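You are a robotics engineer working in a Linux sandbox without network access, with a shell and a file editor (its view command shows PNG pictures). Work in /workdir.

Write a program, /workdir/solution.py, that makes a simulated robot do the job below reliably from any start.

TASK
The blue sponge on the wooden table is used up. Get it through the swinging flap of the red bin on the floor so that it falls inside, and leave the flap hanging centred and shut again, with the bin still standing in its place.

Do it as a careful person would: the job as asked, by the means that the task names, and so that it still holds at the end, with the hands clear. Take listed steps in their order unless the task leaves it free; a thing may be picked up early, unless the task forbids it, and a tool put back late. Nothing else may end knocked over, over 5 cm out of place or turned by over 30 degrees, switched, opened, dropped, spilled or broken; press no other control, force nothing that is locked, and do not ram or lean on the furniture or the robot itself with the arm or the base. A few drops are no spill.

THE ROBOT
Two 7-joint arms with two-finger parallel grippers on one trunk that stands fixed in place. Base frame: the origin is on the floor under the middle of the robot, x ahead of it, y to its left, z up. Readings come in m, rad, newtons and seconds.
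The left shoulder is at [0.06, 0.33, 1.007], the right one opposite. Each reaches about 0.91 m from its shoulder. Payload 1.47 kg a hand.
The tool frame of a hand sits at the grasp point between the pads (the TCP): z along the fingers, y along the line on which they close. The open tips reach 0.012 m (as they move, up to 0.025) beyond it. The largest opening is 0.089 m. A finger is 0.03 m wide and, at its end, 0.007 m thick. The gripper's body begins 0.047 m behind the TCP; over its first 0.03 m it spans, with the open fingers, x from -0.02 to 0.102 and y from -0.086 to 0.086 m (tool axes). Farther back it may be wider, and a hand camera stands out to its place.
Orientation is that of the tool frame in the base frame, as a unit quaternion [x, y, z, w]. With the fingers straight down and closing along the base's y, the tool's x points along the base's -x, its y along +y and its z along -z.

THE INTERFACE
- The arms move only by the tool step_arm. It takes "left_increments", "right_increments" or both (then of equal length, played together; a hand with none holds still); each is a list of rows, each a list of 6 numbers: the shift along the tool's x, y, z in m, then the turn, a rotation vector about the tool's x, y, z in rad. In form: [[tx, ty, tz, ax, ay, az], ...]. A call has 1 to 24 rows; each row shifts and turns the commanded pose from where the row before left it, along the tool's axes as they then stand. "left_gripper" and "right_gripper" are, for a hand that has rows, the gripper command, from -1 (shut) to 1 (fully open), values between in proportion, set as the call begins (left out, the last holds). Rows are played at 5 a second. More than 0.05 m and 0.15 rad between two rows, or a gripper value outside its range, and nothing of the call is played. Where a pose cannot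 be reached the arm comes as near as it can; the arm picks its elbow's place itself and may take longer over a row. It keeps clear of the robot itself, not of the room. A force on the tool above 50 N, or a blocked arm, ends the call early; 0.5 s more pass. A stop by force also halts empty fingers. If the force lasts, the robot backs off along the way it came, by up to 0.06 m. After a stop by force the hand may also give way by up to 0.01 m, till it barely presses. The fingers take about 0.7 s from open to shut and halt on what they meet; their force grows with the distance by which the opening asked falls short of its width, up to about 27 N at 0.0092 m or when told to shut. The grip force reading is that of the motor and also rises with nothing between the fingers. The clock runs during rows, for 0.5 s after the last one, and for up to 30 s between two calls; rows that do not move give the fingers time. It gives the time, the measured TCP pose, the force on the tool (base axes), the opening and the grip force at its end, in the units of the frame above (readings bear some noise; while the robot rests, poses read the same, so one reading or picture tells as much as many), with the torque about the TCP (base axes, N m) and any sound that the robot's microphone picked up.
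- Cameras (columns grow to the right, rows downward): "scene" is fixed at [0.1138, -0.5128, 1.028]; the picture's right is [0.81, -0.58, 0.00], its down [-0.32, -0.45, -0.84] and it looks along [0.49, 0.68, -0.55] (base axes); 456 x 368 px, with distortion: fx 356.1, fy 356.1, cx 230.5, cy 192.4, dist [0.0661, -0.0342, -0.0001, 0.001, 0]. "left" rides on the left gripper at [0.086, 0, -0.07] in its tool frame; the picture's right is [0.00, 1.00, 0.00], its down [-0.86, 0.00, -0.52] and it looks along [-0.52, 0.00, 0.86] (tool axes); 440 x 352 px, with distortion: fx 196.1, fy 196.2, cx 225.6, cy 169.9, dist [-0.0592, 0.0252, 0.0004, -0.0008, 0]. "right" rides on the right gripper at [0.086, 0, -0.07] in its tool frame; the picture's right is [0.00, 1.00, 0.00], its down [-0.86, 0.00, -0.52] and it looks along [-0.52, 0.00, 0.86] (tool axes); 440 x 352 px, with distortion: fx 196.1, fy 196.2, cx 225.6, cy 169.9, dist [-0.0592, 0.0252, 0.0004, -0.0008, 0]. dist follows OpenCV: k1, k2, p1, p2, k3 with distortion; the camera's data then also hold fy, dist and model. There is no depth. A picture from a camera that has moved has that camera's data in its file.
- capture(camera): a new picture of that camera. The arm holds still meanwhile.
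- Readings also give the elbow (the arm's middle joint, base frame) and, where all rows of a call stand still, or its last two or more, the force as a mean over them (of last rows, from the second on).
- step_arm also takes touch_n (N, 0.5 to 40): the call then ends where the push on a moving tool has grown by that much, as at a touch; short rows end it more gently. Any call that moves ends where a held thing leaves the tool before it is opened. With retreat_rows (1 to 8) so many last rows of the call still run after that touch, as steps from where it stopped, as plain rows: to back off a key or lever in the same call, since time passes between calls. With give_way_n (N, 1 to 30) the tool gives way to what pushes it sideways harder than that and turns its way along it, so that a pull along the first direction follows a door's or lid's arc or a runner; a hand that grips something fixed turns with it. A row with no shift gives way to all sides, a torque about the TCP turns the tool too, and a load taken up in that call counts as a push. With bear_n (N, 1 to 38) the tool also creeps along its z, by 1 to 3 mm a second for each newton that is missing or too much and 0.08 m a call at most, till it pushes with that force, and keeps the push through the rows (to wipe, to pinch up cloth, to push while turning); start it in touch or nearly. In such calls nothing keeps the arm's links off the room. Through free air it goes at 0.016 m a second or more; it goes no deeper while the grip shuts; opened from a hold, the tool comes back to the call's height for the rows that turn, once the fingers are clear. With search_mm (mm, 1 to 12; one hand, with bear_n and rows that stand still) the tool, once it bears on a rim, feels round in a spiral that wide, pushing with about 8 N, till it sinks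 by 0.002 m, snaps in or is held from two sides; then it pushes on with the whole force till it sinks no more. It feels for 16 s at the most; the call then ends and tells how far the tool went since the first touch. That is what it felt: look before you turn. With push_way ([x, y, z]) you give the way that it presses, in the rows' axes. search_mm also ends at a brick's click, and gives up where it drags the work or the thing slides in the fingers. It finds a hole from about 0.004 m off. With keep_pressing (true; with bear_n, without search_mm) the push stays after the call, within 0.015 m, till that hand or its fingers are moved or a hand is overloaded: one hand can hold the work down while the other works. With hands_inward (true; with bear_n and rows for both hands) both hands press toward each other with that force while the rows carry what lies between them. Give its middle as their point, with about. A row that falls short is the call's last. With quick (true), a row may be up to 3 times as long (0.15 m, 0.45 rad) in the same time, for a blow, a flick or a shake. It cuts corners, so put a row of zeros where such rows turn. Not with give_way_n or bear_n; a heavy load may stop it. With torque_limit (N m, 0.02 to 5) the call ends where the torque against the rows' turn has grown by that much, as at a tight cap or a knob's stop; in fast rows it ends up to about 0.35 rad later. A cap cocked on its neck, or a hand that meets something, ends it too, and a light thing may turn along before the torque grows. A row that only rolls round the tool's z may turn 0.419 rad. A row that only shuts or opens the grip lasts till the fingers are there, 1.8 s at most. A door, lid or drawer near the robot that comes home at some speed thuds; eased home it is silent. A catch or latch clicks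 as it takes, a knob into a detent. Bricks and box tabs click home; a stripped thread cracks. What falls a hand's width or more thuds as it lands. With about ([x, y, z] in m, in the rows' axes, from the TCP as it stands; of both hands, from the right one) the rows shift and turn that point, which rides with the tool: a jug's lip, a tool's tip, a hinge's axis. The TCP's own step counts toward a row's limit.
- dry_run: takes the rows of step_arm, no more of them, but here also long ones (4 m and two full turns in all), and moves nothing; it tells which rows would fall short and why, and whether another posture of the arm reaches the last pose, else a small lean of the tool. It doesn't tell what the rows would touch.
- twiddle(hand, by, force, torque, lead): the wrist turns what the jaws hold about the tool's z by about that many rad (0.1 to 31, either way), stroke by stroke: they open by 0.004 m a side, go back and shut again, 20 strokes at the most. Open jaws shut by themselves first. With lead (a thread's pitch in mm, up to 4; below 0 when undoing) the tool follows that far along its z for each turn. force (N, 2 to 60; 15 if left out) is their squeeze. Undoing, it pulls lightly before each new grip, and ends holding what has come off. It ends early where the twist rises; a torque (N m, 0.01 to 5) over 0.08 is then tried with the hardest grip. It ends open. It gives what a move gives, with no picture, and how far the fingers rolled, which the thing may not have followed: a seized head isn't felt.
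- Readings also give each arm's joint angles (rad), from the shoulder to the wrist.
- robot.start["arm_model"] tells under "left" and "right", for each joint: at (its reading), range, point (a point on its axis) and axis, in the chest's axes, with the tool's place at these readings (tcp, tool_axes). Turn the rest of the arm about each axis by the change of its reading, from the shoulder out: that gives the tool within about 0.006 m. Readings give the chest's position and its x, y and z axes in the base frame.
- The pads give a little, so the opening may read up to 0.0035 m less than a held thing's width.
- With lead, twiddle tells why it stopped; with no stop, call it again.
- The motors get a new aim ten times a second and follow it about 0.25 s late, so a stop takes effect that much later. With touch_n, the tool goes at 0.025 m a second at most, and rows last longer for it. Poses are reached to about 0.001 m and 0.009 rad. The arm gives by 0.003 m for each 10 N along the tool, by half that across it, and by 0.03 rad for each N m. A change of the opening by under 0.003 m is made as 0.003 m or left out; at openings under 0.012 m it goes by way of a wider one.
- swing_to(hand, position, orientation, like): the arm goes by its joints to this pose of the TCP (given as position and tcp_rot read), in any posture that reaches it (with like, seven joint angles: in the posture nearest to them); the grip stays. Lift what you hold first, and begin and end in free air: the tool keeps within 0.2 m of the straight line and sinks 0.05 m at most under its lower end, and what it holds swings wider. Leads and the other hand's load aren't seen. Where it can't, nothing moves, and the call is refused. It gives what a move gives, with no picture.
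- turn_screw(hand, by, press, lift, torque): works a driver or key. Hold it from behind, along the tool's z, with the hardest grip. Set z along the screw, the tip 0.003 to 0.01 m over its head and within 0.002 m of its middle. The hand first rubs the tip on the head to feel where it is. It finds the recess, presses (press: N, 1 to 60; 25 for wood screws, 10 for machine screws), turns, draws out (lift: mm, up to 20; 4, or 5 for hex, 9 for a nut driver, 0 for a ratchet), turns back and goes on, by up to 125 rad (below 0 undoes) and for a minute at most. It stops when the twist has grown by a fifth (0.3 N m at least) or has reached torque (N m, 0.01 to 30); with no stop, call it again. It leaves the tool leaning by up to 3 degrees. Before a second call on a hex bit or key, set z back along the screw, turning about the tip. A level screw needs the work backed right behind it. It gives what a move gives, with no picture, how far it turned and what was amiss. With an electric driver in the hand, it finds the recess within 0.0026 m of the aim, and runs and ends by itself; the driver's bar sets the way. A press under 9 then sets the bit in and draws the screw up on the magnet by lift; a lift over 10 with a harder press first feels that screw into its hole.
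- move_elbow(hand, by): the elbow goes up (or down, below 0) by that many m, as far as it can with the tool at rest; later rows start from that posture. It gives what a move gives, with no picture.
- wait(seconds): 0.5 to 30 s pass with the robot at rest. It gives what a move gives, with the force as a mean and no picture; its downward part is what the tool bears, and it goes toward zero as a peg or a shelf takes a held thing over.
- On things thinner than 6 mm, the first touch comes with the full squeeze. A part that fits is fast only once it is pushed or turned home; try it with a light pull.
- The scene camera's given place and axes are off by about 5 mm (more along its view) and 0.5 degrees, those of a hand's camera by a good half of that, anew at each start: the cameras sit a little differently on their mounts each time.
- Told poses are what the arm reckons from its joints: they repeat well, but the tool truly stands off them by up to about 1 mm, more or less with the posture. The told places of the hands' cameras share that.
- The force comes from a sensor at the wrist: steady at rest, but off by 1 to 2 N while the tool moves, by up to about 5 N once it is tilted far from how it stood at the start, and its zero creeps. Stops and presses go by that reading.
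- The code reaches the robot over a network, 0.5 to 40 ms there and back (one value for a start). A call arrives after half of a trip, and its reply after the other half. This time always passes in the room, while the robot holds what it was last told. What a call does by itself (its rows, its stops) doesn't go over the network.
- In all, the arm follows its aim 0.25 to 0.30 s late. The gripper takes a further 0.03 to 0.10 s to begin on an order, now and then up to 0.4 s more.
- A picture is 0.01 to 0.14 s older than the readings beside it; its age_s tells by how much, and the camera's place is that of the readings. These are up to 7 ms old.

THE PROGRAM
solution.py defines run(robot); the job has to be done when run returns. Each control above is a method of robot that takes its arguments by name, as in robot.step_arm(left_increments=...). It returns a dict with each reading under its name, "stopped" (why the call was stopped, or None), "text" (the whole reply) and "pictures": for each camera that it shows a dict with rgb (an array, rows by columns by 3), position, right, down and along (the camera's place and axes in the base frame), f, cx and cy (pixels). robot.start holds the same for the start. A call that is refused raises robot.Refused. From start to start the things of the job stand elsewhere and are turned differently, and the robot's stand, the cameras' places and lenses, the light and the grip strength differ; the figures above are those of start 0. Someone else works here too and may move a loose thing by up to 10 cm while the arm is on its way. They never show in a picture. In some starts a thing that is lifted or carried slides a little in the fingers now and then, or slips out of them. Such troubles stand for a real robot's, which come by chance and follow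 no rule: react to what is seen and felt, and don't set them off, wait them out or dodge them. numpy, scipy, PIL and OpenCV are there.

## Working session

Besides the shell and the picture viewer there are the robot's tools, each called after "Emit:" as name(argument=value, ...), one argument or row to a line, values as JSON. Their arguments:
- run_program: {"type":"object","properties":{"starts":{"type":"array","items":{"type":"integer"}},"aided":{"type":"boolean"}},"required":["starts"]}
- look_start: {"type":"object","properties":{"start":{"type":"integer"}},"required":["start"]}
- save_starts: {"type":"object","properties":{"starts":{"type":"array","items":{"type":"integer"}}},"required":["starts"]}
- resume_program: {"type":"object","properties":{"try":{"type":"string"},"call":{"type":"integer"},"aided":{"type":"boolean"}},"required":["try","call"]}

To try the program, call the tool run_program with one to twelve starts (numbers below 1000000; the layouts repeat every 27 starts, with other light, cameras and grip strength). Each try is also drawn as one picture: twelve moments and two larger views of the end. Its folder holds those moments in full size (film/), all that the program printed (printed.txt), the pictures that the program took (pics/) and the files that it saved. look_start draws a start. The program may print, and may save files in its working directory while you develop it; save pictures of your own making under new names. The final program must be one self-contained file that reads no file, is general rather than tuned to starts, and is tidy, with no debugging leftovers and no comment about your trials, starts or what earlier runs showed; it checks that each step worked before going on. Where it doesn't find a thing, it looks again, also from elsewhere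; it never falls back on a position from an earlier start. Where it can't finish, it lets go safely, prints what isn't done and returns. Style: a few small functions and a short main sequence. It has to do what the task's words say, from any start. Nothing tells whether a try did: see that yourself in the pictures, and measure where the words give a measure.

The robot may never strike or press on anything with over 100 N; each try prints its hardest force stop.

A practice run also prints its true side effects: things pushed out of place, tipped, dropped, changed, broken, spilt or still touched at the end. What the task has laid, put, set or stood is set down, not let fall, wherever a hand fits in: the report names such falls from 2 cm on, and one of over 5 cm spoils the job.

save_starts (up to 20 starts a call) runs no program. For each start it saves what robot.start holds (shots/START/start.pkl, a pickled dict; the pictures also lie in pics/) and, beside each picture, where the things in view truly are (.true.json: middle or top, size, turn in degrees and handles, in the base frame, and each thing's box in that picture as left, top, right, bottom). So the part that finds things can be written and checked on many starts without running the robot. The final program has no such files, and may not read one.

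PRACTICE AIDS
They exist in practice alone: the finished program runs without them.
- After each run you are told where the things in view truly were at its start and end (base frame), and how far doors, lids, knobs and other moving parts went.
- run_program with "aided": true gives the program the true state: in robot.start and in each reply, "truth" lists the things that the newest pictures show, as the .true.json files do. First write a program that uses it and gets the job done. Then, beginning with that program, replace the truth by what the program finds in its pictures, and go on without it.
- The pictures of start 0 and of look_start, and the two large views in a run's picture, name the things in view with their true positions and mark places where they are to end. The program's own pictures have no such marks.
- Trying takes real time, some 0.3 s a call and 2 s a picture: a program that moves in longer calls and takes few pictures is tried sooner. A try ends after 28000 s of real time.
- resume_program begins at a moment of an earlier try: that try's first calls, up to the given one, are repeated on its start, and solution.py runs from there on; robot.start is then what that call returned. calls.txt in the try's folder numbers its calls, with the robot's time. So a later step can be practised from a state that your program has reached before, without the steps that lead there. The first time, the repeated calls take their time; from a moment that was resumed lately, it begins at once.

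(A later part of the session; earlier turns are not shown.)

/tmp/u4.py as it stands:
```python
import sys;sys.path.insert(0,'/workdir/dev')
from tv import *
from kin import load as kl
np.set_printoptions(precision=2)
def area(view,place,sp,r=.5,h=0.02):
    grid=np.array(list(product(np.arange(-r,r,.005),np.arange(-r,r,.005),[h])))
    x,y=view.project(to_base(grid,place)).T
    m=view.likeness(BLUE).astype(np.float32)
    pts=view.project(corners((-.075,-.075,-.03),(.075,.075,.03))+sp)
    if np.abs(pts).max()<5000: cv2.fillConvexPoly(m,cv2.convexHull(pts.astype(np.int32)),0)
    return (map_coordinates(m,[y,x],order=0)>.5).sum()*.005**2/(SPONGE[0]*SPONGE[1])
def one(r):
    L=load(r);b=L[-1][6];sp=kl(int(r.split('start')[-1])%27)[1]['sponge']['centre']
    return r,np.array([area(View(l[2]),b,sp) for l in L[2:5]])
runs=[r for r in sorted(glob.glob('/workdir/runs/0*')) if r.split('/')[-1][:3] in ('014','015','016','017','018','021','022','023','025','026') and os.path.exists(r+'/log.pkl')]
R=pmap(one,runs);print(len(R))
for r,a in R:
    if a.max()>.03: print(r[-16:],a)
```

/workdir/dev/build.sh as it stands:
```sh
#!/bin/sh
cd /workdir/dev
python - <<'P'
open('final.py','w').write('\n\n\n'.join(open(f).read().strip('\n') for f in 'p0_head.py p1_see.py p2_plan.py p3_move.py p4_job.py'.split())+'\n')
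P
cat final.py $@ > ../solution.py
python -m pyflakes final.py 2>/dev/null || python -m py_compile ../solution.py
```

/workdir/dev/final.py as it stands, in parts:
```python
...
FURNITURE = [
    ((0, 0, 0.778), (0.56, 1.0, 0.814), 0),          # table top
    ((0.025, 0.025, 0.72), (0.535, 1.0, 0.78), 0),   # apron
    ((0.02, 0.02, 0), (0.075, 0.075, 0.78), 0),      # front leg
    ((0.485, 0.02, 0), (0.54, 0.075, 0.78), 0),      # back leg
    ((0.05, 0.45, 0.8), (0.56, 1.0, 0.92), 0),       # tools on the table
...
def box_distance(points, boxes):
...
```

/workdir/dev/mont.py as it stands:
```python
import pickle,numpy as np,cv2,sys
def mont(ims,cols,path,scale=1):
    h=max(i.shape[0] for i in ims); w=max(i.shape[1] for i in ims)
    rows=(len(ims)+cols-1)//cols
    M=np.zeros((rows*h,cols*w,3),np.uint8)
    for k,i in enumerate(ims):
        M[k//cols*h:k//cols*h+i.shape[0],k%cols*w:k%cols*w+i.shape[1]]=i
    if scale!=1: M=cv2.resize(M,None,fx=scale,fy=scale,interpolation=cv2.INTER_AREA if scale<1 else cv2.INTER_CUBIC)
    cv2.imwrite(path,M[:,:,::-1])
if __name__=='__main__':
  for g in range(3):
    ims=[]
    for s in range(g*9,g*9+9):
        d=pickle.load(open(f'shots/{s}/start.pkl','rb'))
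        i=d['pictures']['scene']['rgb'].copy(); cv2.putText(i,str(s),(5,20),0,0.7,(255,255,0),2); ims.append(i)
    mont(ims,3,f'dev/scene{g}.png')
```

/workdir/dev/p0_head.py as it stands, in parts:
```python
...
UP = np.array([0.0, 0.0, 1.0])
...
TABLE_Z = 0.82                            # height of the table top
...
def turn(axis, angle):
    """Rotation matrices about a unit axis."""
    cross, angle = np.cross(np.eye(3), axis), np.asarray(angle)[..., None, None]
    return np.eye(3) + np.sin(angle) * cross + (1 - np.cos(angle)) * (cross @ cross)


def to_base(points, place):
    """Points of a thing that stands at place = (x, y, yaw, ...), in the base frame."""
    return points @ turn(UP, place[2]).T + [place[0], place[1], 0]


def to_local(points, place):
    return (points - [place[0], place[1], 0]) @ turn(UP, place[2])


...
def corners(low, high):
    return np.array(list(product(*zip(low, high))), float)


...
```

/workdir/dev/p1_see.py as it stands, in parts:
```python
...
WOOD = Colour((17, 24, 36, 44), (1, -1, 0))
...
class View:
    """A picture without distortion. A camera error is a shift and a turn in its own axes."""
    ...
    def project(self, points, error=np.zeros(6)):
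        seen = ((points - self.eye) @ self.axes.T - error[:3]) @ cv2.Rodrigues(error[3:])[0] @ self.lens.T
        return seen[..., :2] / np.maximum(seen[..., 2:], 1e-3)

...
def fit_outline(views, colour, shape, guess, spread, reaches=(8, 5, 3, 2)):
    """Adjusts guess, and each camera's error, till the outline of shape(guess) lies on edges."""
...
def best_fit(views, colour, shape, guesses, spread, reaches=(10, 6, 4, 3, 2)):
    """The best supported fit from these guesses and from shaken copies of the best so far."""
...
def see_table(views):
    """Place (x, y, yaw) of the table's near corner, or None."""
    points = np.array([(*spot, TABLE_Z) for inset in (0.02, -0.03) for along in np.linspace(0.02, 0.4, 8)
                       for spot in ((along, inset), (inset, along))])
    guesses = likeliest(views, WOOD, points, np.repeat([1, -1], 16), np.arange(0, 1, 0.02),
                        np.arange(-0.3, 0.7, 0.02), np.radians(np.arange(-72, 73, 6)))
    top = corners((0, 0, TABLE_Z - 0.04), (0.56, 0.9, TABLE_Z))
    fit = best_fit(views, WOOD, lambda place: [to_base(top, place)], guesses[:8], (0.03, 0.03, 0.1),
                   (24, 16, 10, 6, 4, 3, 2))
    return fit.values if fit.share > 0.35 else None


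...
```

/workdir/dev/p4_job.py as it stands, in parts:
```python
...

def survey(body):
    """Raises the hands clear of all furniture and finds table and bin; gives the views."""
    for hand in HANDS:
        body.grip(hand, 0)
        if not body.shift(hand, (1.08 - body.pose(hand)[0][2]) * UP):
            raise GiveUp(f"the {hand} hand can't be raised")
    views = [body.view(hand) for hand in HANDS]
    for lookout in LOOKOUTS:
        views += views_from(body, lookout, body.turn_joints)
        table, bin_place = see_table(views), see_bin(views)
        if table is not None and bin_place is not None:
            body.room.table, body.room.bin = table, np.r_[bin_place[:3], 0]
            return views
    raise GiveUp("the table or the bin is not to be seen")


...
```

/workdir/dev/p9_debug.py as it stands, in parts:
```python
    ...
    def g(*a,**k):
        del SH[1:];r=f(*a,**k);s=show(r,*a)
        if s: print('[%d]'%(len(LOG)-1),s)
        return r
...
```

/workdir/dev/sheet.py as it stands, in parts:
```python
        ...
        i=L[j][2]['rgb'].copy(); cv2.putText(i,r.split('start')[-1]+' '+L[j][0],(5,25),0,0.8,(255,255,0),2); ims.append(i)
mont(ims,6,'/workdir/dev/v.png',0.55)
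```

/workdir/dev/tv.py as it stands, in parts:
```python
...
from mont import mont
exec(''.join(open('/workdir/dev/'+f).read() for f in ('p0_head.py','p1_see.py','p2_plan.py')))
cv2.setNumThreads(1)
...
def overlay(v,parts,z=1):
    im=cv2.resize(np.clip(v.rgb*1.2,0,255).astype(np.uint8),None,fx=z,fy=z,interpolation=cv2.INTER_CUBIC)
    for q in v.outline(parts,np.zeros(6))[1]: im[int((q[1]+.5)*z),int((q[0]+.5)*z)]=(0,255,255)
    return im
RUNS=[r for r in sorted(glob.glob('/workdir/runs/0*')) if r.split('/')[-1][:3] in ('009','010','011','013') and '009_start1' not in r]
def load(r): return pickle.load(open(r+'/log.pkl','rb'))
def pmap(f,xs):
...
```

```bash
cat > /tmp/u.py <<'E'
import sys;sys.path.insert(0,'/workdir/dev')
from tv import *
from kin import load as kl
def tt(s):
    d,T=kl(s%27);sp=T['sponge'];c=np.array(sp['corners']);e=c[1]-c[0];y=np.arctan2(e[1],e[0]);y=np.round(y/(np.pi/4))*np.pi/4
    return np.r_[to_base(np.array([-.215,-.122,0]),[*sp['centre'][:2],y])[:2],y]
def lk(views, colour, points, weights, xs, ys, yaws,bias):
    grid, places = np.array(list(product(xs, ys, [0]))), []
    maps = [np.pad(view.likeness(colour)-bias, 1) for view in views]
    for yaw in yaws:
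        score = 0
        for view, likeness in zip(views, maps):
            pixels = view.project(grid[:, None] + points @ turn(UP, yaw).T) + 1.5
            x, y = np.clip(pixels, 0, np.array(likeness.shape[::-1]) - 1).astype(int).T
            score = score + weights @ likeness[y, x]
        places.append((score.max(), *grid[score.argmax(), :2], yaw))
    return np.array(sorted(places, reverse=True))
def P(insets): return np.array([(*spot, TABLE_Z) for inset in insets for along in np.linspace(0.02, 0.4, 8) for spot in ((along, inset), (inset, along))])
def U(inset): return [(x,inset,TABLE_Z) for x in np.linspace(.04,.52,6)]+[(x,y,TABLE_Z) for x in (inset,.56-inset) for y in np.linspace(.04,.9,9)]
ring=np.array(U(.02)+U(-.04))
area=np.array(list(product(np.linspace(.02,.54,6),np.linspace(.02,.9,9),[TABLE_Z])))
SETS=[(ring,np.repeat([1,-1],24),0),(ring,np.repeat([1,-1],24),.5),(np.r_[area,U(-.04)],np.repeat([1,-1],[54,24]),.5),(np.r_[area,U(-.04)],np.repeat([1,-1],[54,24]),0)]
def one(r):
    L=load(r);vs=[View(l[2]) for l in L[:5]];s=int(r.split('start')[-1]);t=tt(s);o=[]
    for p,w,b in SETS:
        G=lk(vs,WOOD,p,w,np.arange(0,1,.02),np.arange(-.3,.7,.02),np.radians(np.arange(-72,73,6)),b)
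        wrong=(np.abs(G[:,3]-t[2])>.6)
        o+=[100*G[wrong,0].max()/G[~wrong,0].max(),wrong.argmax(),1e3*np.linalg.norm(G[0,1:3]-t[:2]),np.degrees(G[0,3]-t[2])]
    return s,np.degrees(t[2]),np.array(o)
runs=[r for r in sorted(glob.glob('/workdir/runs/0*')) if r.split('/')[-1][:3] in ('014','015','016','017','018','021','022','023','025','026','027','028') and os.path.exists(r+'/log.pkl')]
runs=[r for r in runs if len(load(r))>=5]
R=pmap(one,runs)
A=np.array([r[2] for r in R]);print(len(A));print(A.mean(0));print(A.min(0));print(A.max(0))
for s,y,a in R:
    if y!=0 or a[0::4].max()>85: print(s,s%27,y,a)
E
cd /workdir/dev; time python /tmp/u.py
```

```text
100
[ 60.    4.4  20.    0.1  54.1   5.8  19.3   0.1  64.3   8.9  64.9   1.7  85.5   7.6 144.2   1. ]
[ 40.7   1.    5.3  -3.   37.4   2.    5.3  -3.   35.6   0.    5.4  -3.   69.6   0.    5.4 -42. ]
[ 93.3  10.   99.1   3.   88.8  10.   99.1   3.  211.9  11.  782.3 117.  105.2  11.  599.3  60. ]
54 0 0.0 [ 66.2   3.   23.4   0.   56.5   5.    5.4   0.   67.6  10.   23.4   0.   88.9   8.  118.9   0. ]
55 1 0.0 [ 61.6   3.    5.4   0.   51.9   6.    5.4   0.   71.    9.    5.4   0.   87.9   9.  198.1   0. ]
111 3 0.0 [ 53.8   6.   15.1   0.   50.1   7.   15.1   0.   66.    8.    5.4   0.   89.3   5.  118.1   0. ]
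112 4 0.0 [ 51.9   8.    5.4   0.   54.3   6.    5.4   0.   60.2   9.   23.4   0.   85.8   9.  118.1   0. ]
113 5 0.0 [ 71.5   2.   23.4   0.   63.7   5.   23.4   0.   98.2   1.   23.4   0.  105.2   0.  361.4 -42. ]
115 7 0.0 [ 57.7   7.   17.    0.   53.7   7.   17.    0.   69.7   9.   17.    0.   88.3   9.  109.    0. ]
116 8 0.0 [ 55.5   5.   15.1   0.   56.9   4.   15.1   0.   61.5   8.   15.1   0.   88.7   3.  118.9   0. ]
117 9 0.0 [ 60.    3.   15.1   0.   56.6   3.   15.1   0.   64.2   9.   98.1   0.   92.9   3.  198.1   0. ]
120 12 0.0 [ 52.8   4.    5.4   0.   46.6   7.    5.4   0.   61.1   8.    5.4   0.   91.    2.  218.1   0. ]
122 14 0.0 [ 72.5   3.   26.6   0.   60.2   4.   26.6   0.   64.8   9.   26.6   0.  104.8   0.  474.9  48. ]
124 16 0.0 [50.2  5.   9.4  0.  46.5  6.   9.4  0.  59.5  9.   9.4  0.  89.2  9.  88.1  0. ]
125 17 0.0 [ 57.9   5.   23.4   0.   51.7   6.   23.4   0.   57.6  10.   18.7   0.   85.8   4.  118.1   0. ]
128 20 -45.0 [ 65.4   4.   34.7  -3.   71.1   2.   34.7  -3.  211.9   0.  782.3 117.   84.5   9.  167.6  -3. ]
130 22 45.0 [77.3  2.  24.8  3.  78.5  2.  18.9  3.  89.   2.  93.2 -3.  88.7 10.  93.2 -3. ]
131 23 0.0 [ 50.7   9.   30.8   0.   46.4   9.   30.8   0.   69.8   7.   18.7   0.  102.2   0.  599.3  60. ]
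133 25 45.0 [ 88.2   2.   23.7   3.   88.2   2.   23.7   3.   72.3   5.   23.7   3.   76.   10.  123.9   3. ]
58 4 0.0 [ 57.9   6.   18.7   0.   49.4   6.   18.7   0.   67.9   8.  118.1   0.   85.6   9.  218.1   0. ]
59 5 0.0 [ 52.5   7.   15.1   0.   47.7   8.   15.1   0.   69.9   8.  118.1   0.   90.6   6.  338.    0. ]
60 6 0.0 [ 64.1   3.   23.4   0.   49.9   6.   23.4   0.   65.5  10.   23.4   0.   92.8   4.  118.9   0. ]
64 10 0.0 [ 62.7   4.    5.4   0.   56.7   6.    5.4   0.   66.   10.   40.9   0.   91.4   7.  158.7   0. ]
54 0 0.0 [ 65.7   3.   23.4   0.   56.6   6.    5.4   0.   68.4  10.   23.4   0.   88.1   8.  118.9   0. ]
59 5 0.0 [ 53.4   6.   15.1   0.   49.6   8.   15.1   0.   68.4   7.  118.1   0.   90.1   7.  338.    0. ]
60 6 0.0 [ 64.4   3.   23.4   0.   50.3   6.   23.4   0.   64.7  11.   23.4   0.   92.6   5.  118.9   0. ]
69 15 0.0 [ 57.    5.   17.    0.   49.1   6.   17.    0.   64.4   8.   31.8   0.   94.3   1.  108.1   0. ]
74 20 -45.0 [ 83.3   4.    5.3  -3.   69.8   5.    5.3  -3.   35.7  11.   84.6  -3.   83.6  10.  140.6  -3. ]
54 0 0.0 [ 65.6   3.   23.4   0.   56.1   6.    5.4   0.   67.7  10.  118.9   0.   88.2   7.  118.9   0. ]
79 25 45.0 [88.2  2.  39.4 -3.  88.8  2.  39.4 -3.  82.6  2.  21.1 -3.  87.2 11.  59.2 -3. ]
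27000 0 0.0 [ 58.9   4.   23.4   0.   49.1   7.   23.4   0.   57.7  10.   18.7   0.   88.7   8.  118.1   0. ]
27020 20 -45.0 [48.4  5.   5.3  3.  46.4  5.   5.3  3.  68.8  7.  20.5  3.  80.4 10.  20.5  3. ]
27025 25 45.0 [93.3  1.  21.1 -3.  80.6  2.  21.1 -3.  72.2  7.  50.7 -3.  83.  11.  50.7 -3. ]
540020 20 -45.0 [ 57.5   5.   42.4   3.   48.6   9.   42.4   3.   63.6   9.   40.1   3.   88.3  10.  102.9   3. ]
540022 22 45.0 [61.1  2.  24.8  3.  64.   2.  24.8  3.  69.2  6.  24.8  3.  71.7 11.  24.8  3. ]
540024 24 0.0 [ 48.5  10.   23.4   0.   48.7  10.   23.4   0.   72.3  10.   39.4   0.   92.    4.  319.9   0. ]
540026 26 0.0 [ 70.4   3.    5.4   0.   51.7   6.   15.1   0.   71.9   7.    5.4   0.   95.4   2.  118.1   0. ]
2701 1 0.0 [ 54.7   6.   25.1   0.   47.9   7.   25.1   0.   64.2  10.   25.1   0.   92.8   2.  338.    0. ]
27020 20 -45.0 [49.4  5.   5.3  3.  46.9  5.   5.3  3.  65.7  7.  20.5  3.  79.9 11.  20.5  3. ]
2706 6 0.0 [ 53.2   5.   15.1   0.   49.6   5.   15.1   0.   53.5  11.   35.1   0.   95.5   3.  118.9   0. ]
2717 17 0.0 [ 52.1   5.   23.4   0.   53.    7.   23.4   0.   63.5   9.   23.4   0.   86.4   6.  118.1   0. ]
2720 20 -45.0 [54.6  5.  20.5  3.  52.4  4.  14.7  3.  45.7 11.  14.7  3.  69.6 11.  14.7  3. ]
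5401 1 0.0 [ 60.8   4.   25.1   0.   53.4   7.   25.1   0.   53.5  11.   38.3   0.   87.    9.  189.5   6. ]
5420 20 -45.0 [ 67.4   4.   24.6   3.   66.7   3.   24.6   3.   70.2   8.  124.6  15.   79.9  11.  131.7  15. ]
5426 26 0.0 [58.   5.  15.1  0.  55.8  5.  15.1  0.  61.7  9.   5.4  0.  89.5  6.  98.1  0. ]
8101 1 0.0 [59.   4.  23.4  0.  55.3  4.  18.7  0.  63.7  9.  18.7  0.  89.   7.  18.7  0. ]
8120 20 -45.0 [ 52.7   5.   20.5   3.   53.    5.   20.5   3.   57.4   7.  175.8   9.   87.   11.  175.8   9. ]
10801 1 0.0 [ 60.3   3.   18.7   0.   51.5   5.   18.7   0.   68.3   8.   73.4   6.   88.5   4.  118.1   0. ]
10817 17 0.0 [ 51.9   4.   23.4   0.   47.3   6.   23.4   0.   55.8  11.   18.7   0.   85.    3.  118.1   0. ]
10820 20 -45.0 [ 71.4   4.   24.6   3.   70.8   3.   24.6   3.   81.2   5.  102.9   9.   84.6  10.  124.6   3. ]
2702 2 0.0 [ 55.5   4.   23.4   0.   42.4   9.   23.4   0.   60.6  10.   95.4   6.   88.4   6.  118.9   0. ]
2717 17 0.0 [ 52.5   5.   23.4   0.   53.5   6.   23.4   0.   63.1   9.   23.4   0.   85.9   7.  118.1   0. ]
2725 25 45.0 [ 86.    2.   39.7  -3.   84.8   2.   39.7  -3.   56.2  11.  122.1   3.   79.7  11.  122.1   3. ]
8117 17 0.0 [ 57.6   6.   15.1   0.   52.    6.   15.1   0.   57.7  11.   15.1   0.   90.1   6.  218.5   0. ]
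26 26 0.0 [ 59.9   4.   23.4   0.   53.8   5.   23.4   0.   66.4   9.  118.9   0.   91.5   2.  118.9   0. ]
54 0 0.0 [ 67.    3.    5.4   0.   56.5   5.    5.4   0.   66.4  10.   23.4   0.   88.2   8.  118.9   0. ]
55 1 0.0 [ 62.1   3.    5.4   0.   52.6   4.    5.4   0.   70.6   8.    5.4   0.   88.2   9.  198.1   0. ]
58 4 0.0 [ 52.4   7.   18.7   0.   48.2   8.   18.7   0.   66.4   8.  118.1   0.   85.2   9.  218.1   0. ]
60 6 0.0 [ 63.6   4.   23.4   0.   49.4   7.   23.4   0.   65.7  10.   23.4   0.   92.2   4.  118.9   0. ]
64 10 0.0 [ 64.7   4.   15.1   0.   54.8   7.   15.1   0.   66.8  10.   40.9   0.   90.8   7.  158.7   0. ]
65 11 0.0 [55.8  5.   9.4  0.  48.5  9.   9.4  0.  56.  10.   9.4  0.  92.6  6.   9.4  0. ]
74 20 -45.0 [ 82.9   4.    5.3  -3.   69.4   5.    5.3  -3.   35.6  11.   84.6  -3.   83.5  10.  140.6  -3. ]
56 2 0.0 [65.5  3.  40.9  0.  53.1  7.  40.9  0.  61.2 11.  40.9  0.  92.   6.  79.4  0. ]
79 25 45.0 [87.9  2.  39.4 -3.  88.6  2.  39.4 -3.  79.1  6.  21.1 -3.  83.8 11.  59.2 -3. ]
56 2 0.0 [66.5  3.  40.9  0.  52.4  7.  40.9  0.  62.3 11.  40.9  0.  90.3  8.  79.4  0. ]
79 25 45.0 [87.7  2.  39.4 -3.  88.3  2.  39.4 -3.  82.4  3.  21.1 -3.  86.9 11.  59.2 -3. ]
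real	4m3.916s
user	7m26.452s
sys	0m32.610s
```

```bash
cat > /tmp/u2.py <<'E'
import sys;sys.path.insert(0,'/workdir/dev')
from tv import *
from kin import load as kl
def tt(s):
    d,T=kl(s%27);sp=T['sponge'];c=np.array(sp['corners']);e=c[1]-c[0];y=np.arctan2(e[1],e[0]);y=np.round(y/(np.pi/4))*np.pi/4
    return np.r_[to_base(np.array([-.215,-.122,0]),[*sp['centre'][:2],y])[:2],y]
def U(inset): return [(x,inset,TABLE_Z) for x in np.linspace(.04,.52,6)]+[(x,y,TABLE_Z) for x in (inset,.56-inset) for y in np.linspace(.04,.9,9)]
ring=np.array(U(.02)+U(-.04));w=np.repeat([1,-1],24)
def rs(vs,pl):
    s=0
    for v in vs:
        m=np.pad(v.likeness(WOOD)-.5,1);x,y=np.clip(v.project(to_base(ring,pl))+1.5,0,np.array(m.shape[::-1])-1).astype(int).T;s+=w@m[y,x]
    return s
one_=[corners((0,0,TABLE_Z-.04),(.56,.9,TABLE_Z))]
two=[corners((0,y,TABLE_Z-.04),(.56,y+.45,TABLE_Z)) for y in (0,.45)]
def one(r):
    L=load(r);vs=[View(l[2]) for l in L[:5]];s=int(r.split('start')[-1]);t=tt(s);o=[]
    G=[t,np.r_[to_base(np.array([0,.56,0]),t)[:2],t[2]-np.pi/2],np.r_[to_base(np.array([.56,0,0]),t)[:2],t[2]+np.pi/2]]
    for parts in (one_,two):
        F=[fit_outline(vs,WOOD,lambda pl:[to_base(p,pl) for p in parts],g,(.03,.03,.1),(24,16,10,6,4,3,2)) for g in G]
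        o+=[f.support for f in F]+[100*f.share for f in F]
    o+=[rs(vs,f.values) for f in F]
    return s,np.degrees(t[2]),np.array(o)
runs=[r for r in sorted(glob.glob('/workdir/runs/0*')) if r.split('/')[-1][:3] in ('014','015','016','017','018','021','022','023','025','026','027','028') and os.path.exists(r+'/log.pkl')]
runs=[r for r in runs if len(load(r))>=5]
R=pmap(one,runs)
A=np.array([r[2] for r in R]);print(len(A));print(A.mean(0));print(A.min(0));print(A.max(0))
for s,y,a in R:
    if y!=0: print(s,s%27,y,a)
for k in (0,3,6,9,12): print(k,np.sort(A[:,k+1:k+3].max(1)/A[:,k])[::-1][:6]*100)
E
cd /workdir/dev; time python /tmp/u2.py
```

```text
100
[300.7 194.8  40.3  73.8  56.4  35.  308.2 200.2  55.3  74.   56.9  36.5  30.4  24.   14.4]
[ 88.2  82.9 -90.8  45.8  43.4  19.1 107.   83.  -92.2  48.3  43.5  18.9  16.3  13.5   3.3]
[404.6 254.1 183.3  91.7  76.1  57.9 405.  268.9 199.7  92.   76.7  58.7  40.9  31.   23.6]
128 20 -45.0 [185.9 140.9 -70.4  61.4  53.4  22.6 189.1 145.5 -70.9  61.8  54.   22.5  16.3  13.5   3.3]
130 22 45.0 [221.6 213.3  21.7  90.2  76.1  33.5 256.2 213.4  21.5  90.9  76.2  33.5  23.9  26.3  10.9]
133 25 45.0 [294.4 239.5 -30.5  89.7  75.3  26.6 336.6 268.9 -30.2  89.1  76.7  26.6  31.5  25.9   9.5]
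74 20 -45.0 [ 88.2  82.9 -90.8  45.8  43.4  19.1 107.   83.  -92.2  48.3  43.5  18.9  21.5  23.6  11.4]
79 25 45.0 [216.2 254.1 -48.3  83.3  73.7  24.4 304.3 256.2 -46.9  84.3  74.   24.5  28.7  25.3   9.5]
27020 20 -45.0 [177.  160.9 -79.6  58.6  53.   21.4 202.9 161.5 -76.5  60.6  53.2  21.8  30.9  24.4   9.9]
27025 25 45.0 [230.9 198.5 -56.8  85.2  73.3  22.2 255.9 198.7 -47.9  85.7  73.3  23.3  27.2  22.3   6.1]
540020 20 -45.0 [185.  117.1 -89.9  61.   49.   20.6 185.  132.4 -88.3  61.1  50.7  20.8  22.2  17.5   5.5]
540022 22 45.0 [275.9 231.3  24.6  91.7  74.1  33.6 314.1 230.8  24.8  92.   74.3  33.6  32.6  30.1  16.4]
27020 20 -45.0 [177.3 159.9 -79.7  58.6  52.9  21.4 203.7 161.9 -77.1  60.7  53.2  21.7  31.   25.1  10.3]
2720 20 -45.0 [201.4 153.4 -58.7  63.2  54.2  23.2 219.3 173.1 -38.9  63.6  56.1  25.7  22.9  18.4  10.9]
5420 20 -45.0 [141.1 130.2 -77.7  54.   51.1  21.1 153.1 131.7 -77.4  55.4  51.4  21.1  19.7  18.7  12.6]
8120 20 -45.0 [170.5 104.7 -74.5  60.5  48.1  21.3 171.5 131.3 -58.7  58.2  51.3  23.5  23.8  20.1   9.7]
10820 20 -45.0 [183.  102.6 -51.6  61.1  46.7  24.  171.3 135.5 -38.1  56.5  50.4  25.8  20.3  19.2   9.1]
2725 25 45.0 [259.  213.9 -32.2  77.3  66.1  26.4 299.2 213.8 -30.5  78.9  66.   26.6  22.   16.1   8.2]
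74 20 -45.0 [ 89.3  83.3 -89.4  46.   43.4  19.3 108.5  83.7 -92.1  48.5  43.6  19.   21.8  23.4  10.2]
79 25 45.0 [214.1 254.  -52.9  82.7  73.6  23.9 301.3 254.1 -50.6  83.8  73.6  24.1  28.3  25.4   9.9]
79 25 45.0 [216.3 253.5 -51.8  83.   73.6  24.  303.8 254.1 -49.   84.2  73.7  24.3  28.9  25.4   9.7]
0 [118.6 117.5 117.2  96.3  94.   93.7]
3 [94.7 94.6 94.5 91.4 90.5 90.4]
6 [94.2 86.  84.3 84.2 83.6 83.3]
9 [92.8 90.4 90.  89.8 89.3 88.3]
12 [110.3 109.6 107.5  94.9  94.9  92.5]
real	0m29.445s
user	0m54.581s
sys	0m1.047s
```

```bash
cat > /tmp/u3.py <<'E'
import sys;sys.path.insert(0,'/workdir/dev')
from tv import *
from kin import load as kl
def tt(s):
    d,T=kl(s%27);sp=T['sponge'];c=np.array(sp['corners']);e=c[1]-c[0];y=np.arctan2(e[1],e[0]);y=np.round(y/(np.pi/4))*np.pi/4
    return np.r_[to_base(np.array([-.215,-.122,0]),[*sp['centre'][:2],y])[:2],y]
two=[corners((0,y,TABLE_Z-.04),(.56,y+.45,TABLE_Z)) for y in (0,.45)]
ims=[]
for s in (74,128,130):
    r=[r for r in sorted(glob.glob('/workdir/runs/0*_start%d'%s)) if os.path.exists(r+'/log.pkl')][-1]
    L=load(r);vs=[View(l[2]) for l in L[:5]];t=tt(s)
    ims+=[overlay(v,[to_base(p,t) for p in two]) for v in vs]+[np.repeat((v.likeness(WOOD)*255).astype(np.uint8)[...,None],3,2) for v in vs]
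mont(ims,5,'/workdir/dev/v.png',.7)
E
cd /workdir/dev; time python /tmp/u3.py
```

```text
real	0m0.679s
user	0m0.575s
sys	0m0.099s
```

View /workdir/dev/v.png

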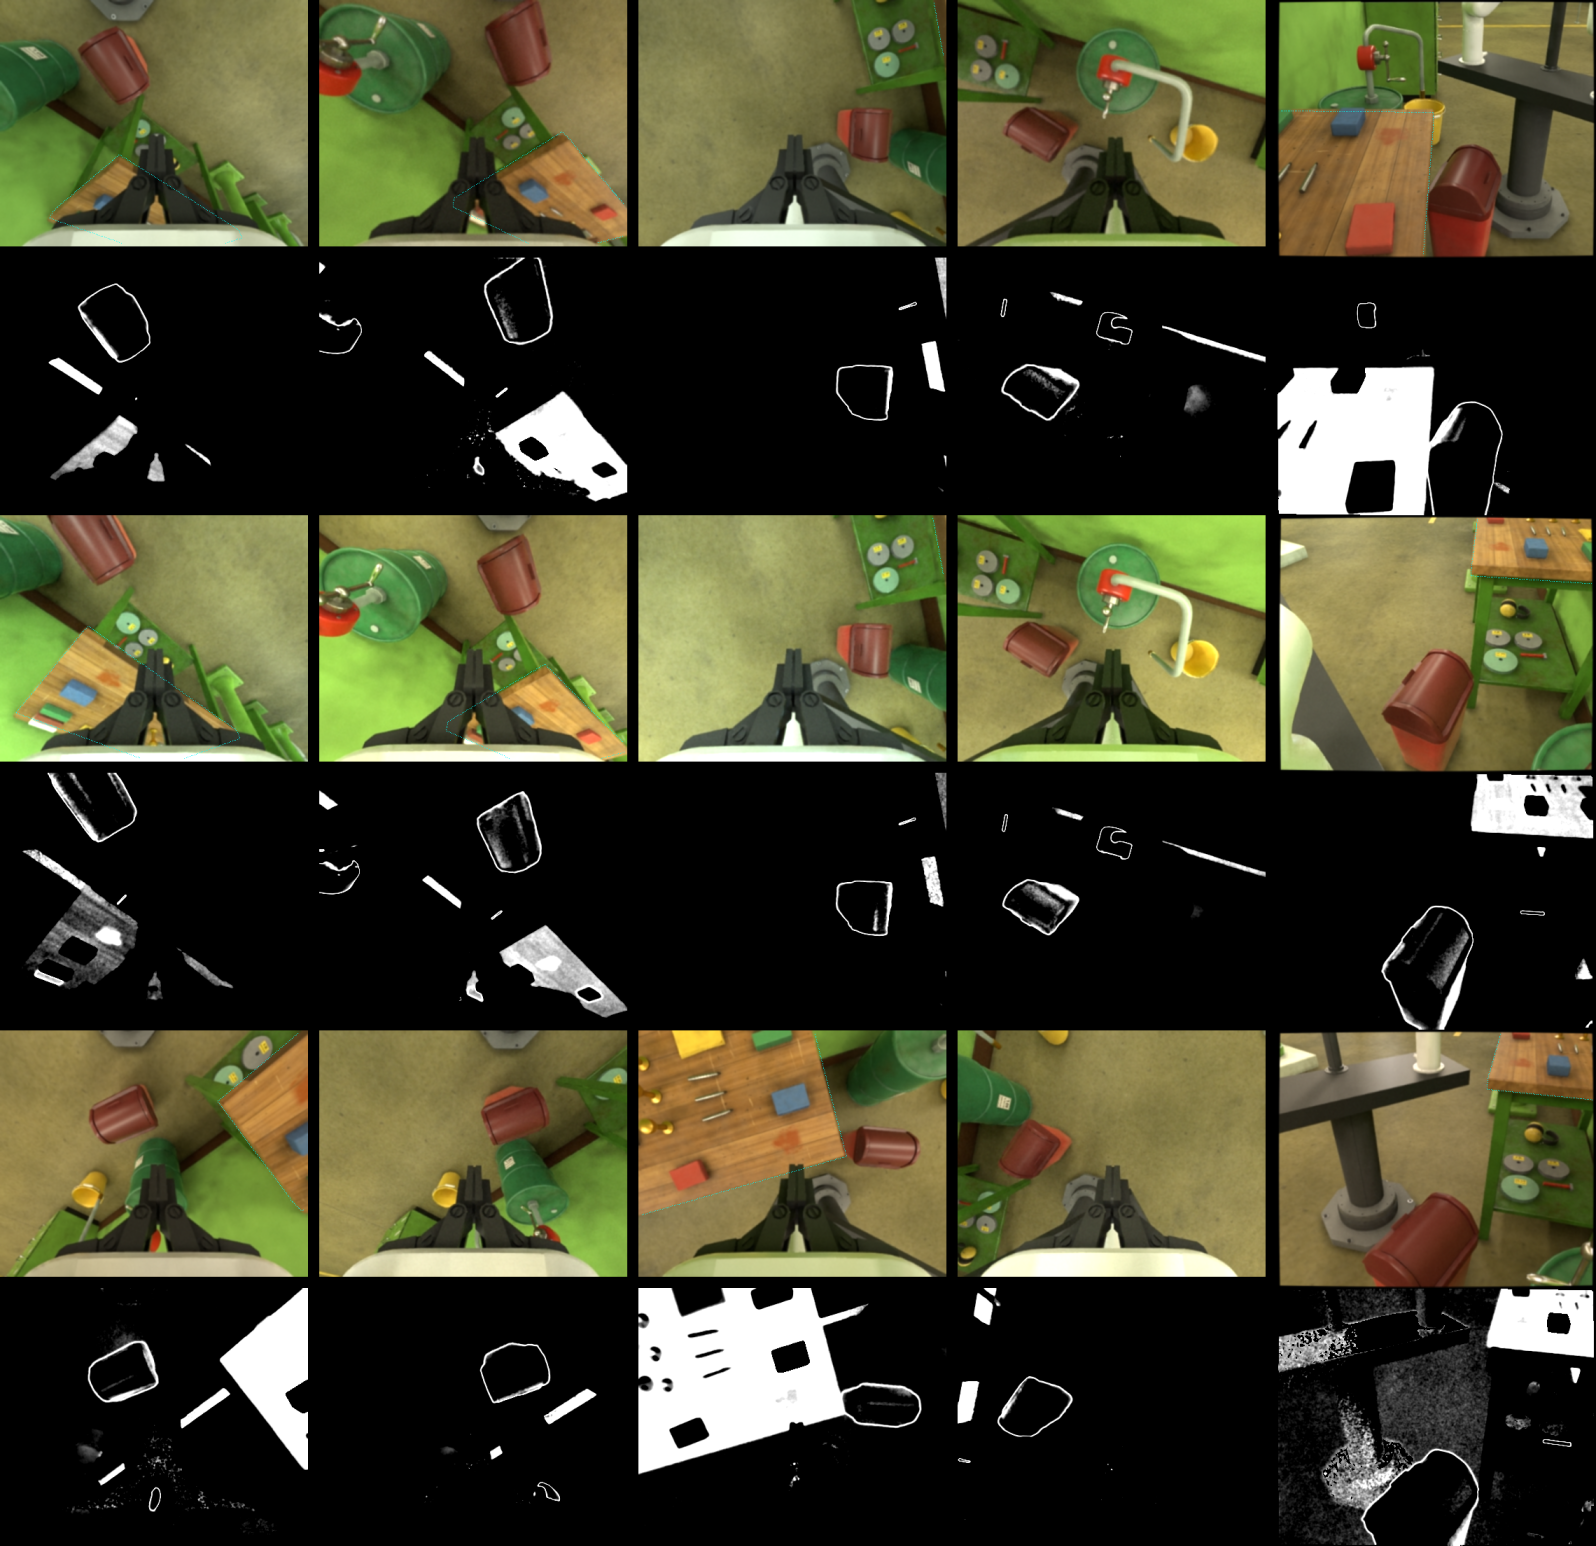

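```bash
cd /workdir/dev; python - <<'E'
s=open('/tmp/u2.py').read()
s=s.replace("for parts in (one_,two):","for parts in [[corners((0,y*d,TABLE_Z-.04),(.56,y*d+d,TABLE_Z)) for y in range(n)] for n,d in ((3,.3),(4,.3),(5,.3),(6,.3))]:")
s=s.replace("    o+=[rs(vs,f.values) for f in F]\n","")
s=s.replace("for k in (0,3,6,9,12): print(k,np.sort(A[:,k+1:k+3].max(1)/A[:,k])[::-1][:6]*100)","for k in (0,6,12,18): print(k,np.sort(A[:,k]-A[:,k+1:k+3].max(1))[:12],np.sort(A[:,k+3])[:5])")
open('/tmp/u4.py','w').write(s)
E
time python /tmp/u4.py
```

```text
100
[309.  200.3  55.7  74.   56.9  36.5 305.8 216.7  59.3  73.8  61.3  37.3 306.1 218.6  62.5  73.8  61.8  37.9 306.  218.7  63.1  73.8  61.8  37.9]
[ 106.9   82.8  -92.    48.1   43.5   18.9   94.7   85.2 -104.5   46.3   44.2   18.5   91.9   84.2 -118.9   45.8   44.    17.5   91.6   84.6 -103.9   45.7   44.    18.5]
[407.4 268.9 199.2  92.   76.9  58.8 379.7 280.1 217.4  91.7  76.7  64.5 379.7 280.1 217.4  91.7  76.7  64.5 379.7 280.1 217.4  91.7  76.7  64.5]
128 20 -45.0 [190.7 147.7 -71.9  62.   54.3  22.4 189.2 158.5 -77.6  62.7  57.7  22.  192.1 158.7 -68.8  63.3  57.7  22.7 192.1 158.7 -61.3  63.3  57.7  23.3]
130 22 45.0 [257.8 214.1  21.7  90.8  76.2  33.5 257.8 214.1  13.3  90.8  76.2  32.1 257.8 214.1  18.9  90.8  76.2  33.1 257.8 214.1  18.5  90.8  76.2  33. ]
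133 25 45.0 [337.5 268.9 -31.6  89.3  76.9  26.4 333.7 268.3 -49.1  88.6  76.7  24.7 333.7 268.3 -47.8  88.6  76.7  24.9 333.7 268.3 -57.4  88.6  76.7  24. ]
74 20 -45.0 [ 106.9   83.2  -89.5   48.1   43.5   19.2   94.7   85.2 -104.2   46.3   44.2   18.5   91.9   84.2 -118.6   45.8   44.    17.5   91.6   84.6 -103.3   45.7   44.    18.5]
79 25 45.0 [311.8 255.6 -47.   84.1  73.9  24.5 310.4 255.3 -53.2  83.7  73.8  23.7 310.4 256.2 -58.9  83.7  74.2  23.3 310.4 256.2 -65.8  83.7  74.2  22.7]
27020 20 -45.0 [202.  163.4 -79.2  60.6  53.6  21.5 203.8 176.7 -84.7  62.1  57.1  21.  205.3 175.4 -88.3  62.6  56.7  20.7 205.  176.4 -79.9  62.5  56.8  21.3]
27025 25 45.0 [257.6 198.8 -48.3  86.   73.3  23.3 256.1 200.9 -87.7  85.5  74.5  19.7 256.1 200.9 -89.   85.5  74.5  19.4 256.1 200.9 -99.2  85.5  74.5  18.6]
540020 20 -45.0 [184.3 132.3 -89.3  61.   50.7  20.7 188.4 142.6 -78.6  63.2  53.4  21.8 190.7 141.6 -94.7  63.5  53.1  20.5 190.7 141.5 -83.   63.5  53.1  21.4]
540022 22 45.0 [314.4 232.5  24.3  92.   74.7  33.6 294.5 232.5  16.4  91.7  74.7  32.4 294.5 232.5   9.3  91.7  74.7  31.3 294.5 232.5  10.7  91.7  74.7  31.5]
27020 20 -45.0 [200.8 163.  -78.1  60.4  53.5  21.6 202.5 178.2 -84.5  61.9  57.4  21.  203.3 176.7 -88.1  62.4  56.9  20.7 203.  174.7 -79.4  62.3  56.7  21.4]
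2720 20 -45.0 [222.2 175.3 -37.7  63.9  56.2  25.9 205.8 186.8 -36.1  62.1  59.6  25.9 207.6 186.4 -47.8  62.7  59.5  24.8 207.6 186.4 -34.3  62.7  59.5  26.1]
5420 20 -45.0 [152.1 131.3 -77.5  55.4  51.4  21.1 154.8 144.2 -83.5  57.1  55.2  20.6 155.7 143.2 -96.7  57.4  55.   19.6 155.7 143.1 -82.6  57.4  55.   20.6]
8120 20 -45.0 [173.9 130.7 -59.8  58.1  51.3  23.4 165.8 136.3 -58.3  58.   52.9  23.6 163.6 135.  -63.7  57.5  52.5  23.1 163.6 135.8 -54.1  57.5  52.7  24. ]
10820 20 -45.0 [170.6 137.1 -35.3  56.2  50.7  26.1 169.2 149.9 -21.1  57.4  54.1  27.6 170.7 149.8 -34.   57.8  54.1  26.4 170.4 149.9 -19.9  57.7  54.1  27.8]
2725 25 45.0 [299.3 215.2 -29.9  78.9  66.3  26.7 284.4 214.9 -81.7  79.1  66.2  22.2 283.7 214.9 -79.4  78.8  66.2  22.5 283.7 214.9 -89.6  78.8  66.2  21.7]
74 20 -45.0 [ 108.1   82.8  -92.    48.3   43.5   18.9   95.8   86.3 -104.5   46.5   44.3   18.5   92.4   85.4 -118.9   45.9   44.1   17.5   92.1   85.1 -103.9   45.7   44.    18.5]
79 25 45.0 [308.1 254.1 -48.9  83.5  73.6  24.3 307.3 253.8 -53.2  83.2  73.5  23.8 307.3 254.7 -57.7  83.2  73.8  23.4 307.3 254.7 -67.1  83.2  73.8  22.6]
79 25 45.0 [311.5 254.9 -48.9  84.   73.8  24.3 310.7 254.6 -52.3  83.7  73.7  23.9 310.7 255.5 -54.5  83.7  74.   23.7 310.7 255.5 -64.7  83.7  74.   22.8]
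0 [14.5 20.8 23.7 25.3 33.5 37.7 38.6 43.  43.1 43.7 46.8 51.9] [48.1 48.3 55.4 56.2 58.1]
6 [ 9.5  9.5 10.6 13.9 19.1 19.3 24.3 27.1 29.5 30.7 43.7 45.8] [46.3 46.5 57.1 57.4 58. ]
12 [ 5.   7.   7.6 12.5 20.9 21.2 26.7 28.6 29.8 33.4 43.7 45.9] [45.8 45.9 57.4 57.5 57.8]
18 [ 5.   7.   7.  12.6 20.5 21.2 27.8 28.3 28.5 33.4 43.7 45.9] [45.7 45.7 57.4 57.5 57.7]
real	1m14.512s
user	2m25.514s
sys	0m0.756s
```

```bash
cd /workdir/dev; python - <<'E'
s=open('p1_see.py').read()
old='''    top = corners((0, 0, TABLE_Z - 0.04), (0.56, 0.9, TABLE_Z))
    fit = best_fit(views, WOOD, lambda place: [to_base(top, place)], guesses[:8], (0.03, 0.03, 0.1),
                   (24, 16, 10, 6, 4, 3, 2))
'''
new='''    # In sections, as a camera may have the far end behind it.
    sections = np.array([corners((0, y, TABLE_Z - 0.04), (0.56, y + 0.3, TABLE_Z)) for y in (0, 0.3, 0.6)])
    fit = best_fit(views, WOOD, lambda place: to_base(sections, place), guesses[:8], (0.03, 0.03, 0.1),
                   (24, 16, 10, 6, 4, 3, 2))
'''
assert old in s
open('p1_see.py','w').write(s.replace(old,new))
s=open('p4_job.py').read()
old='''        if table is not None and bin_place is not None:
            body.room.table'''
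new='''        if plausible(table, bin_place):
            body.room.table'''
assert old in s
s=s.replace(old,new)
old='''def survey(body):'''
new='''def plausible(table, bin_place):
    """Whether both were found, with the bin clear of the furniture and the wall."""
    if table is None or bin_place is None:
        return False
    return box_distance(to_local(np.r_[bin_place[:2], 0.3], table), FURNITURE) > 0.05


def survey(body):'''
s=s.replace(old,new)
open('p4_job.py','w').write(s)
E
cat > /tmp/s.py <<'E'
import sys;sys.path.insert(0,'/workdir/dev')
from tv import *
from kin import load as kl
def tt(s):
    d,T=kl(s%27);sp=T['sponge'];c=np.array(sp['corners']);e=c[1]-c[0];y=np.arctan2(e[1],e[0]);y=np.round(y/(np.pi/4))*np.pi/4
    b=T['oily rag bin']
    return np.r_[to_base(np.array([-.215,-.122,0]),[*sp['centre'][:2],y])[:2],y],np.array([*b['centre'][:2],np.radians(b['yaw'])]),np.array([*sp['centre'][:2],y+np.pi/2])
def one(r):
    L=load(r);vs=[View(l[2]) for l in L[:5]];s=int(r.split('start')[-1]);t,b,sp=tt(s)
    t0=time.time();g=see_table(vs);t0=time.time()-t0
    return s,np.r_[to_local(np.r_[g[:2],0],t)[:2]*1e3,np.degrees(g[2]-t[2])],box_distance(to_local(np.r_[b[:2], 0.3], g), FURNITURE),t0
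runs=[r for r in sorted(glob.glob('/workdir/runs/0*')) if r.split('/')[-1][:3] in ('014','015','016','017','018','021','022','023','025','026','027','028') and os.path.exists(r+'/log.pkl')]
runs=[r for r in runs if len(load(r))>=5]
runs+=3*[r for r in runs if int(r.split('start')[-1])%27 in (22,25)]
R=pmap(one,runs)
A=np.array([r[1] for r in R]);print(len(A));print(A.mean(0));print(A.min(0));print(A.max(0));print(min(r[2] for r in R),max(r[3] for r in R))
for s,a,*_ in R:
    if np.abs(a).max()>10: print(s,s%27,a)
E
time python /tmp/s.py
```

```text
124
[ 0.7  0.5 -0.1]
[-3.7 -5.7 -0.5]
[12.9  8.2  0.5]
0.14391665881172588 2.3862740993499756
131 23 [12.9  1.6 -0.1]
real	2m2.179s
user	3m46.233s
sys	0m1.799s
```

```bash
cd /workdir/dev; ./build.sh p9_debug.py; grep -c "FAULT\|inject" ../solution.py; tail -5 ../solution.py
```

```text
0
_wrap('let_fall',lambda r,*a:not r and '  NOT DELIVERED')
_run=run
def run(robot):
    try: _run(robot)
    finally: pickle.dump(LOG,open('log.pkl','wb'));print('clock',LOG[-1][4]['clock'])
```

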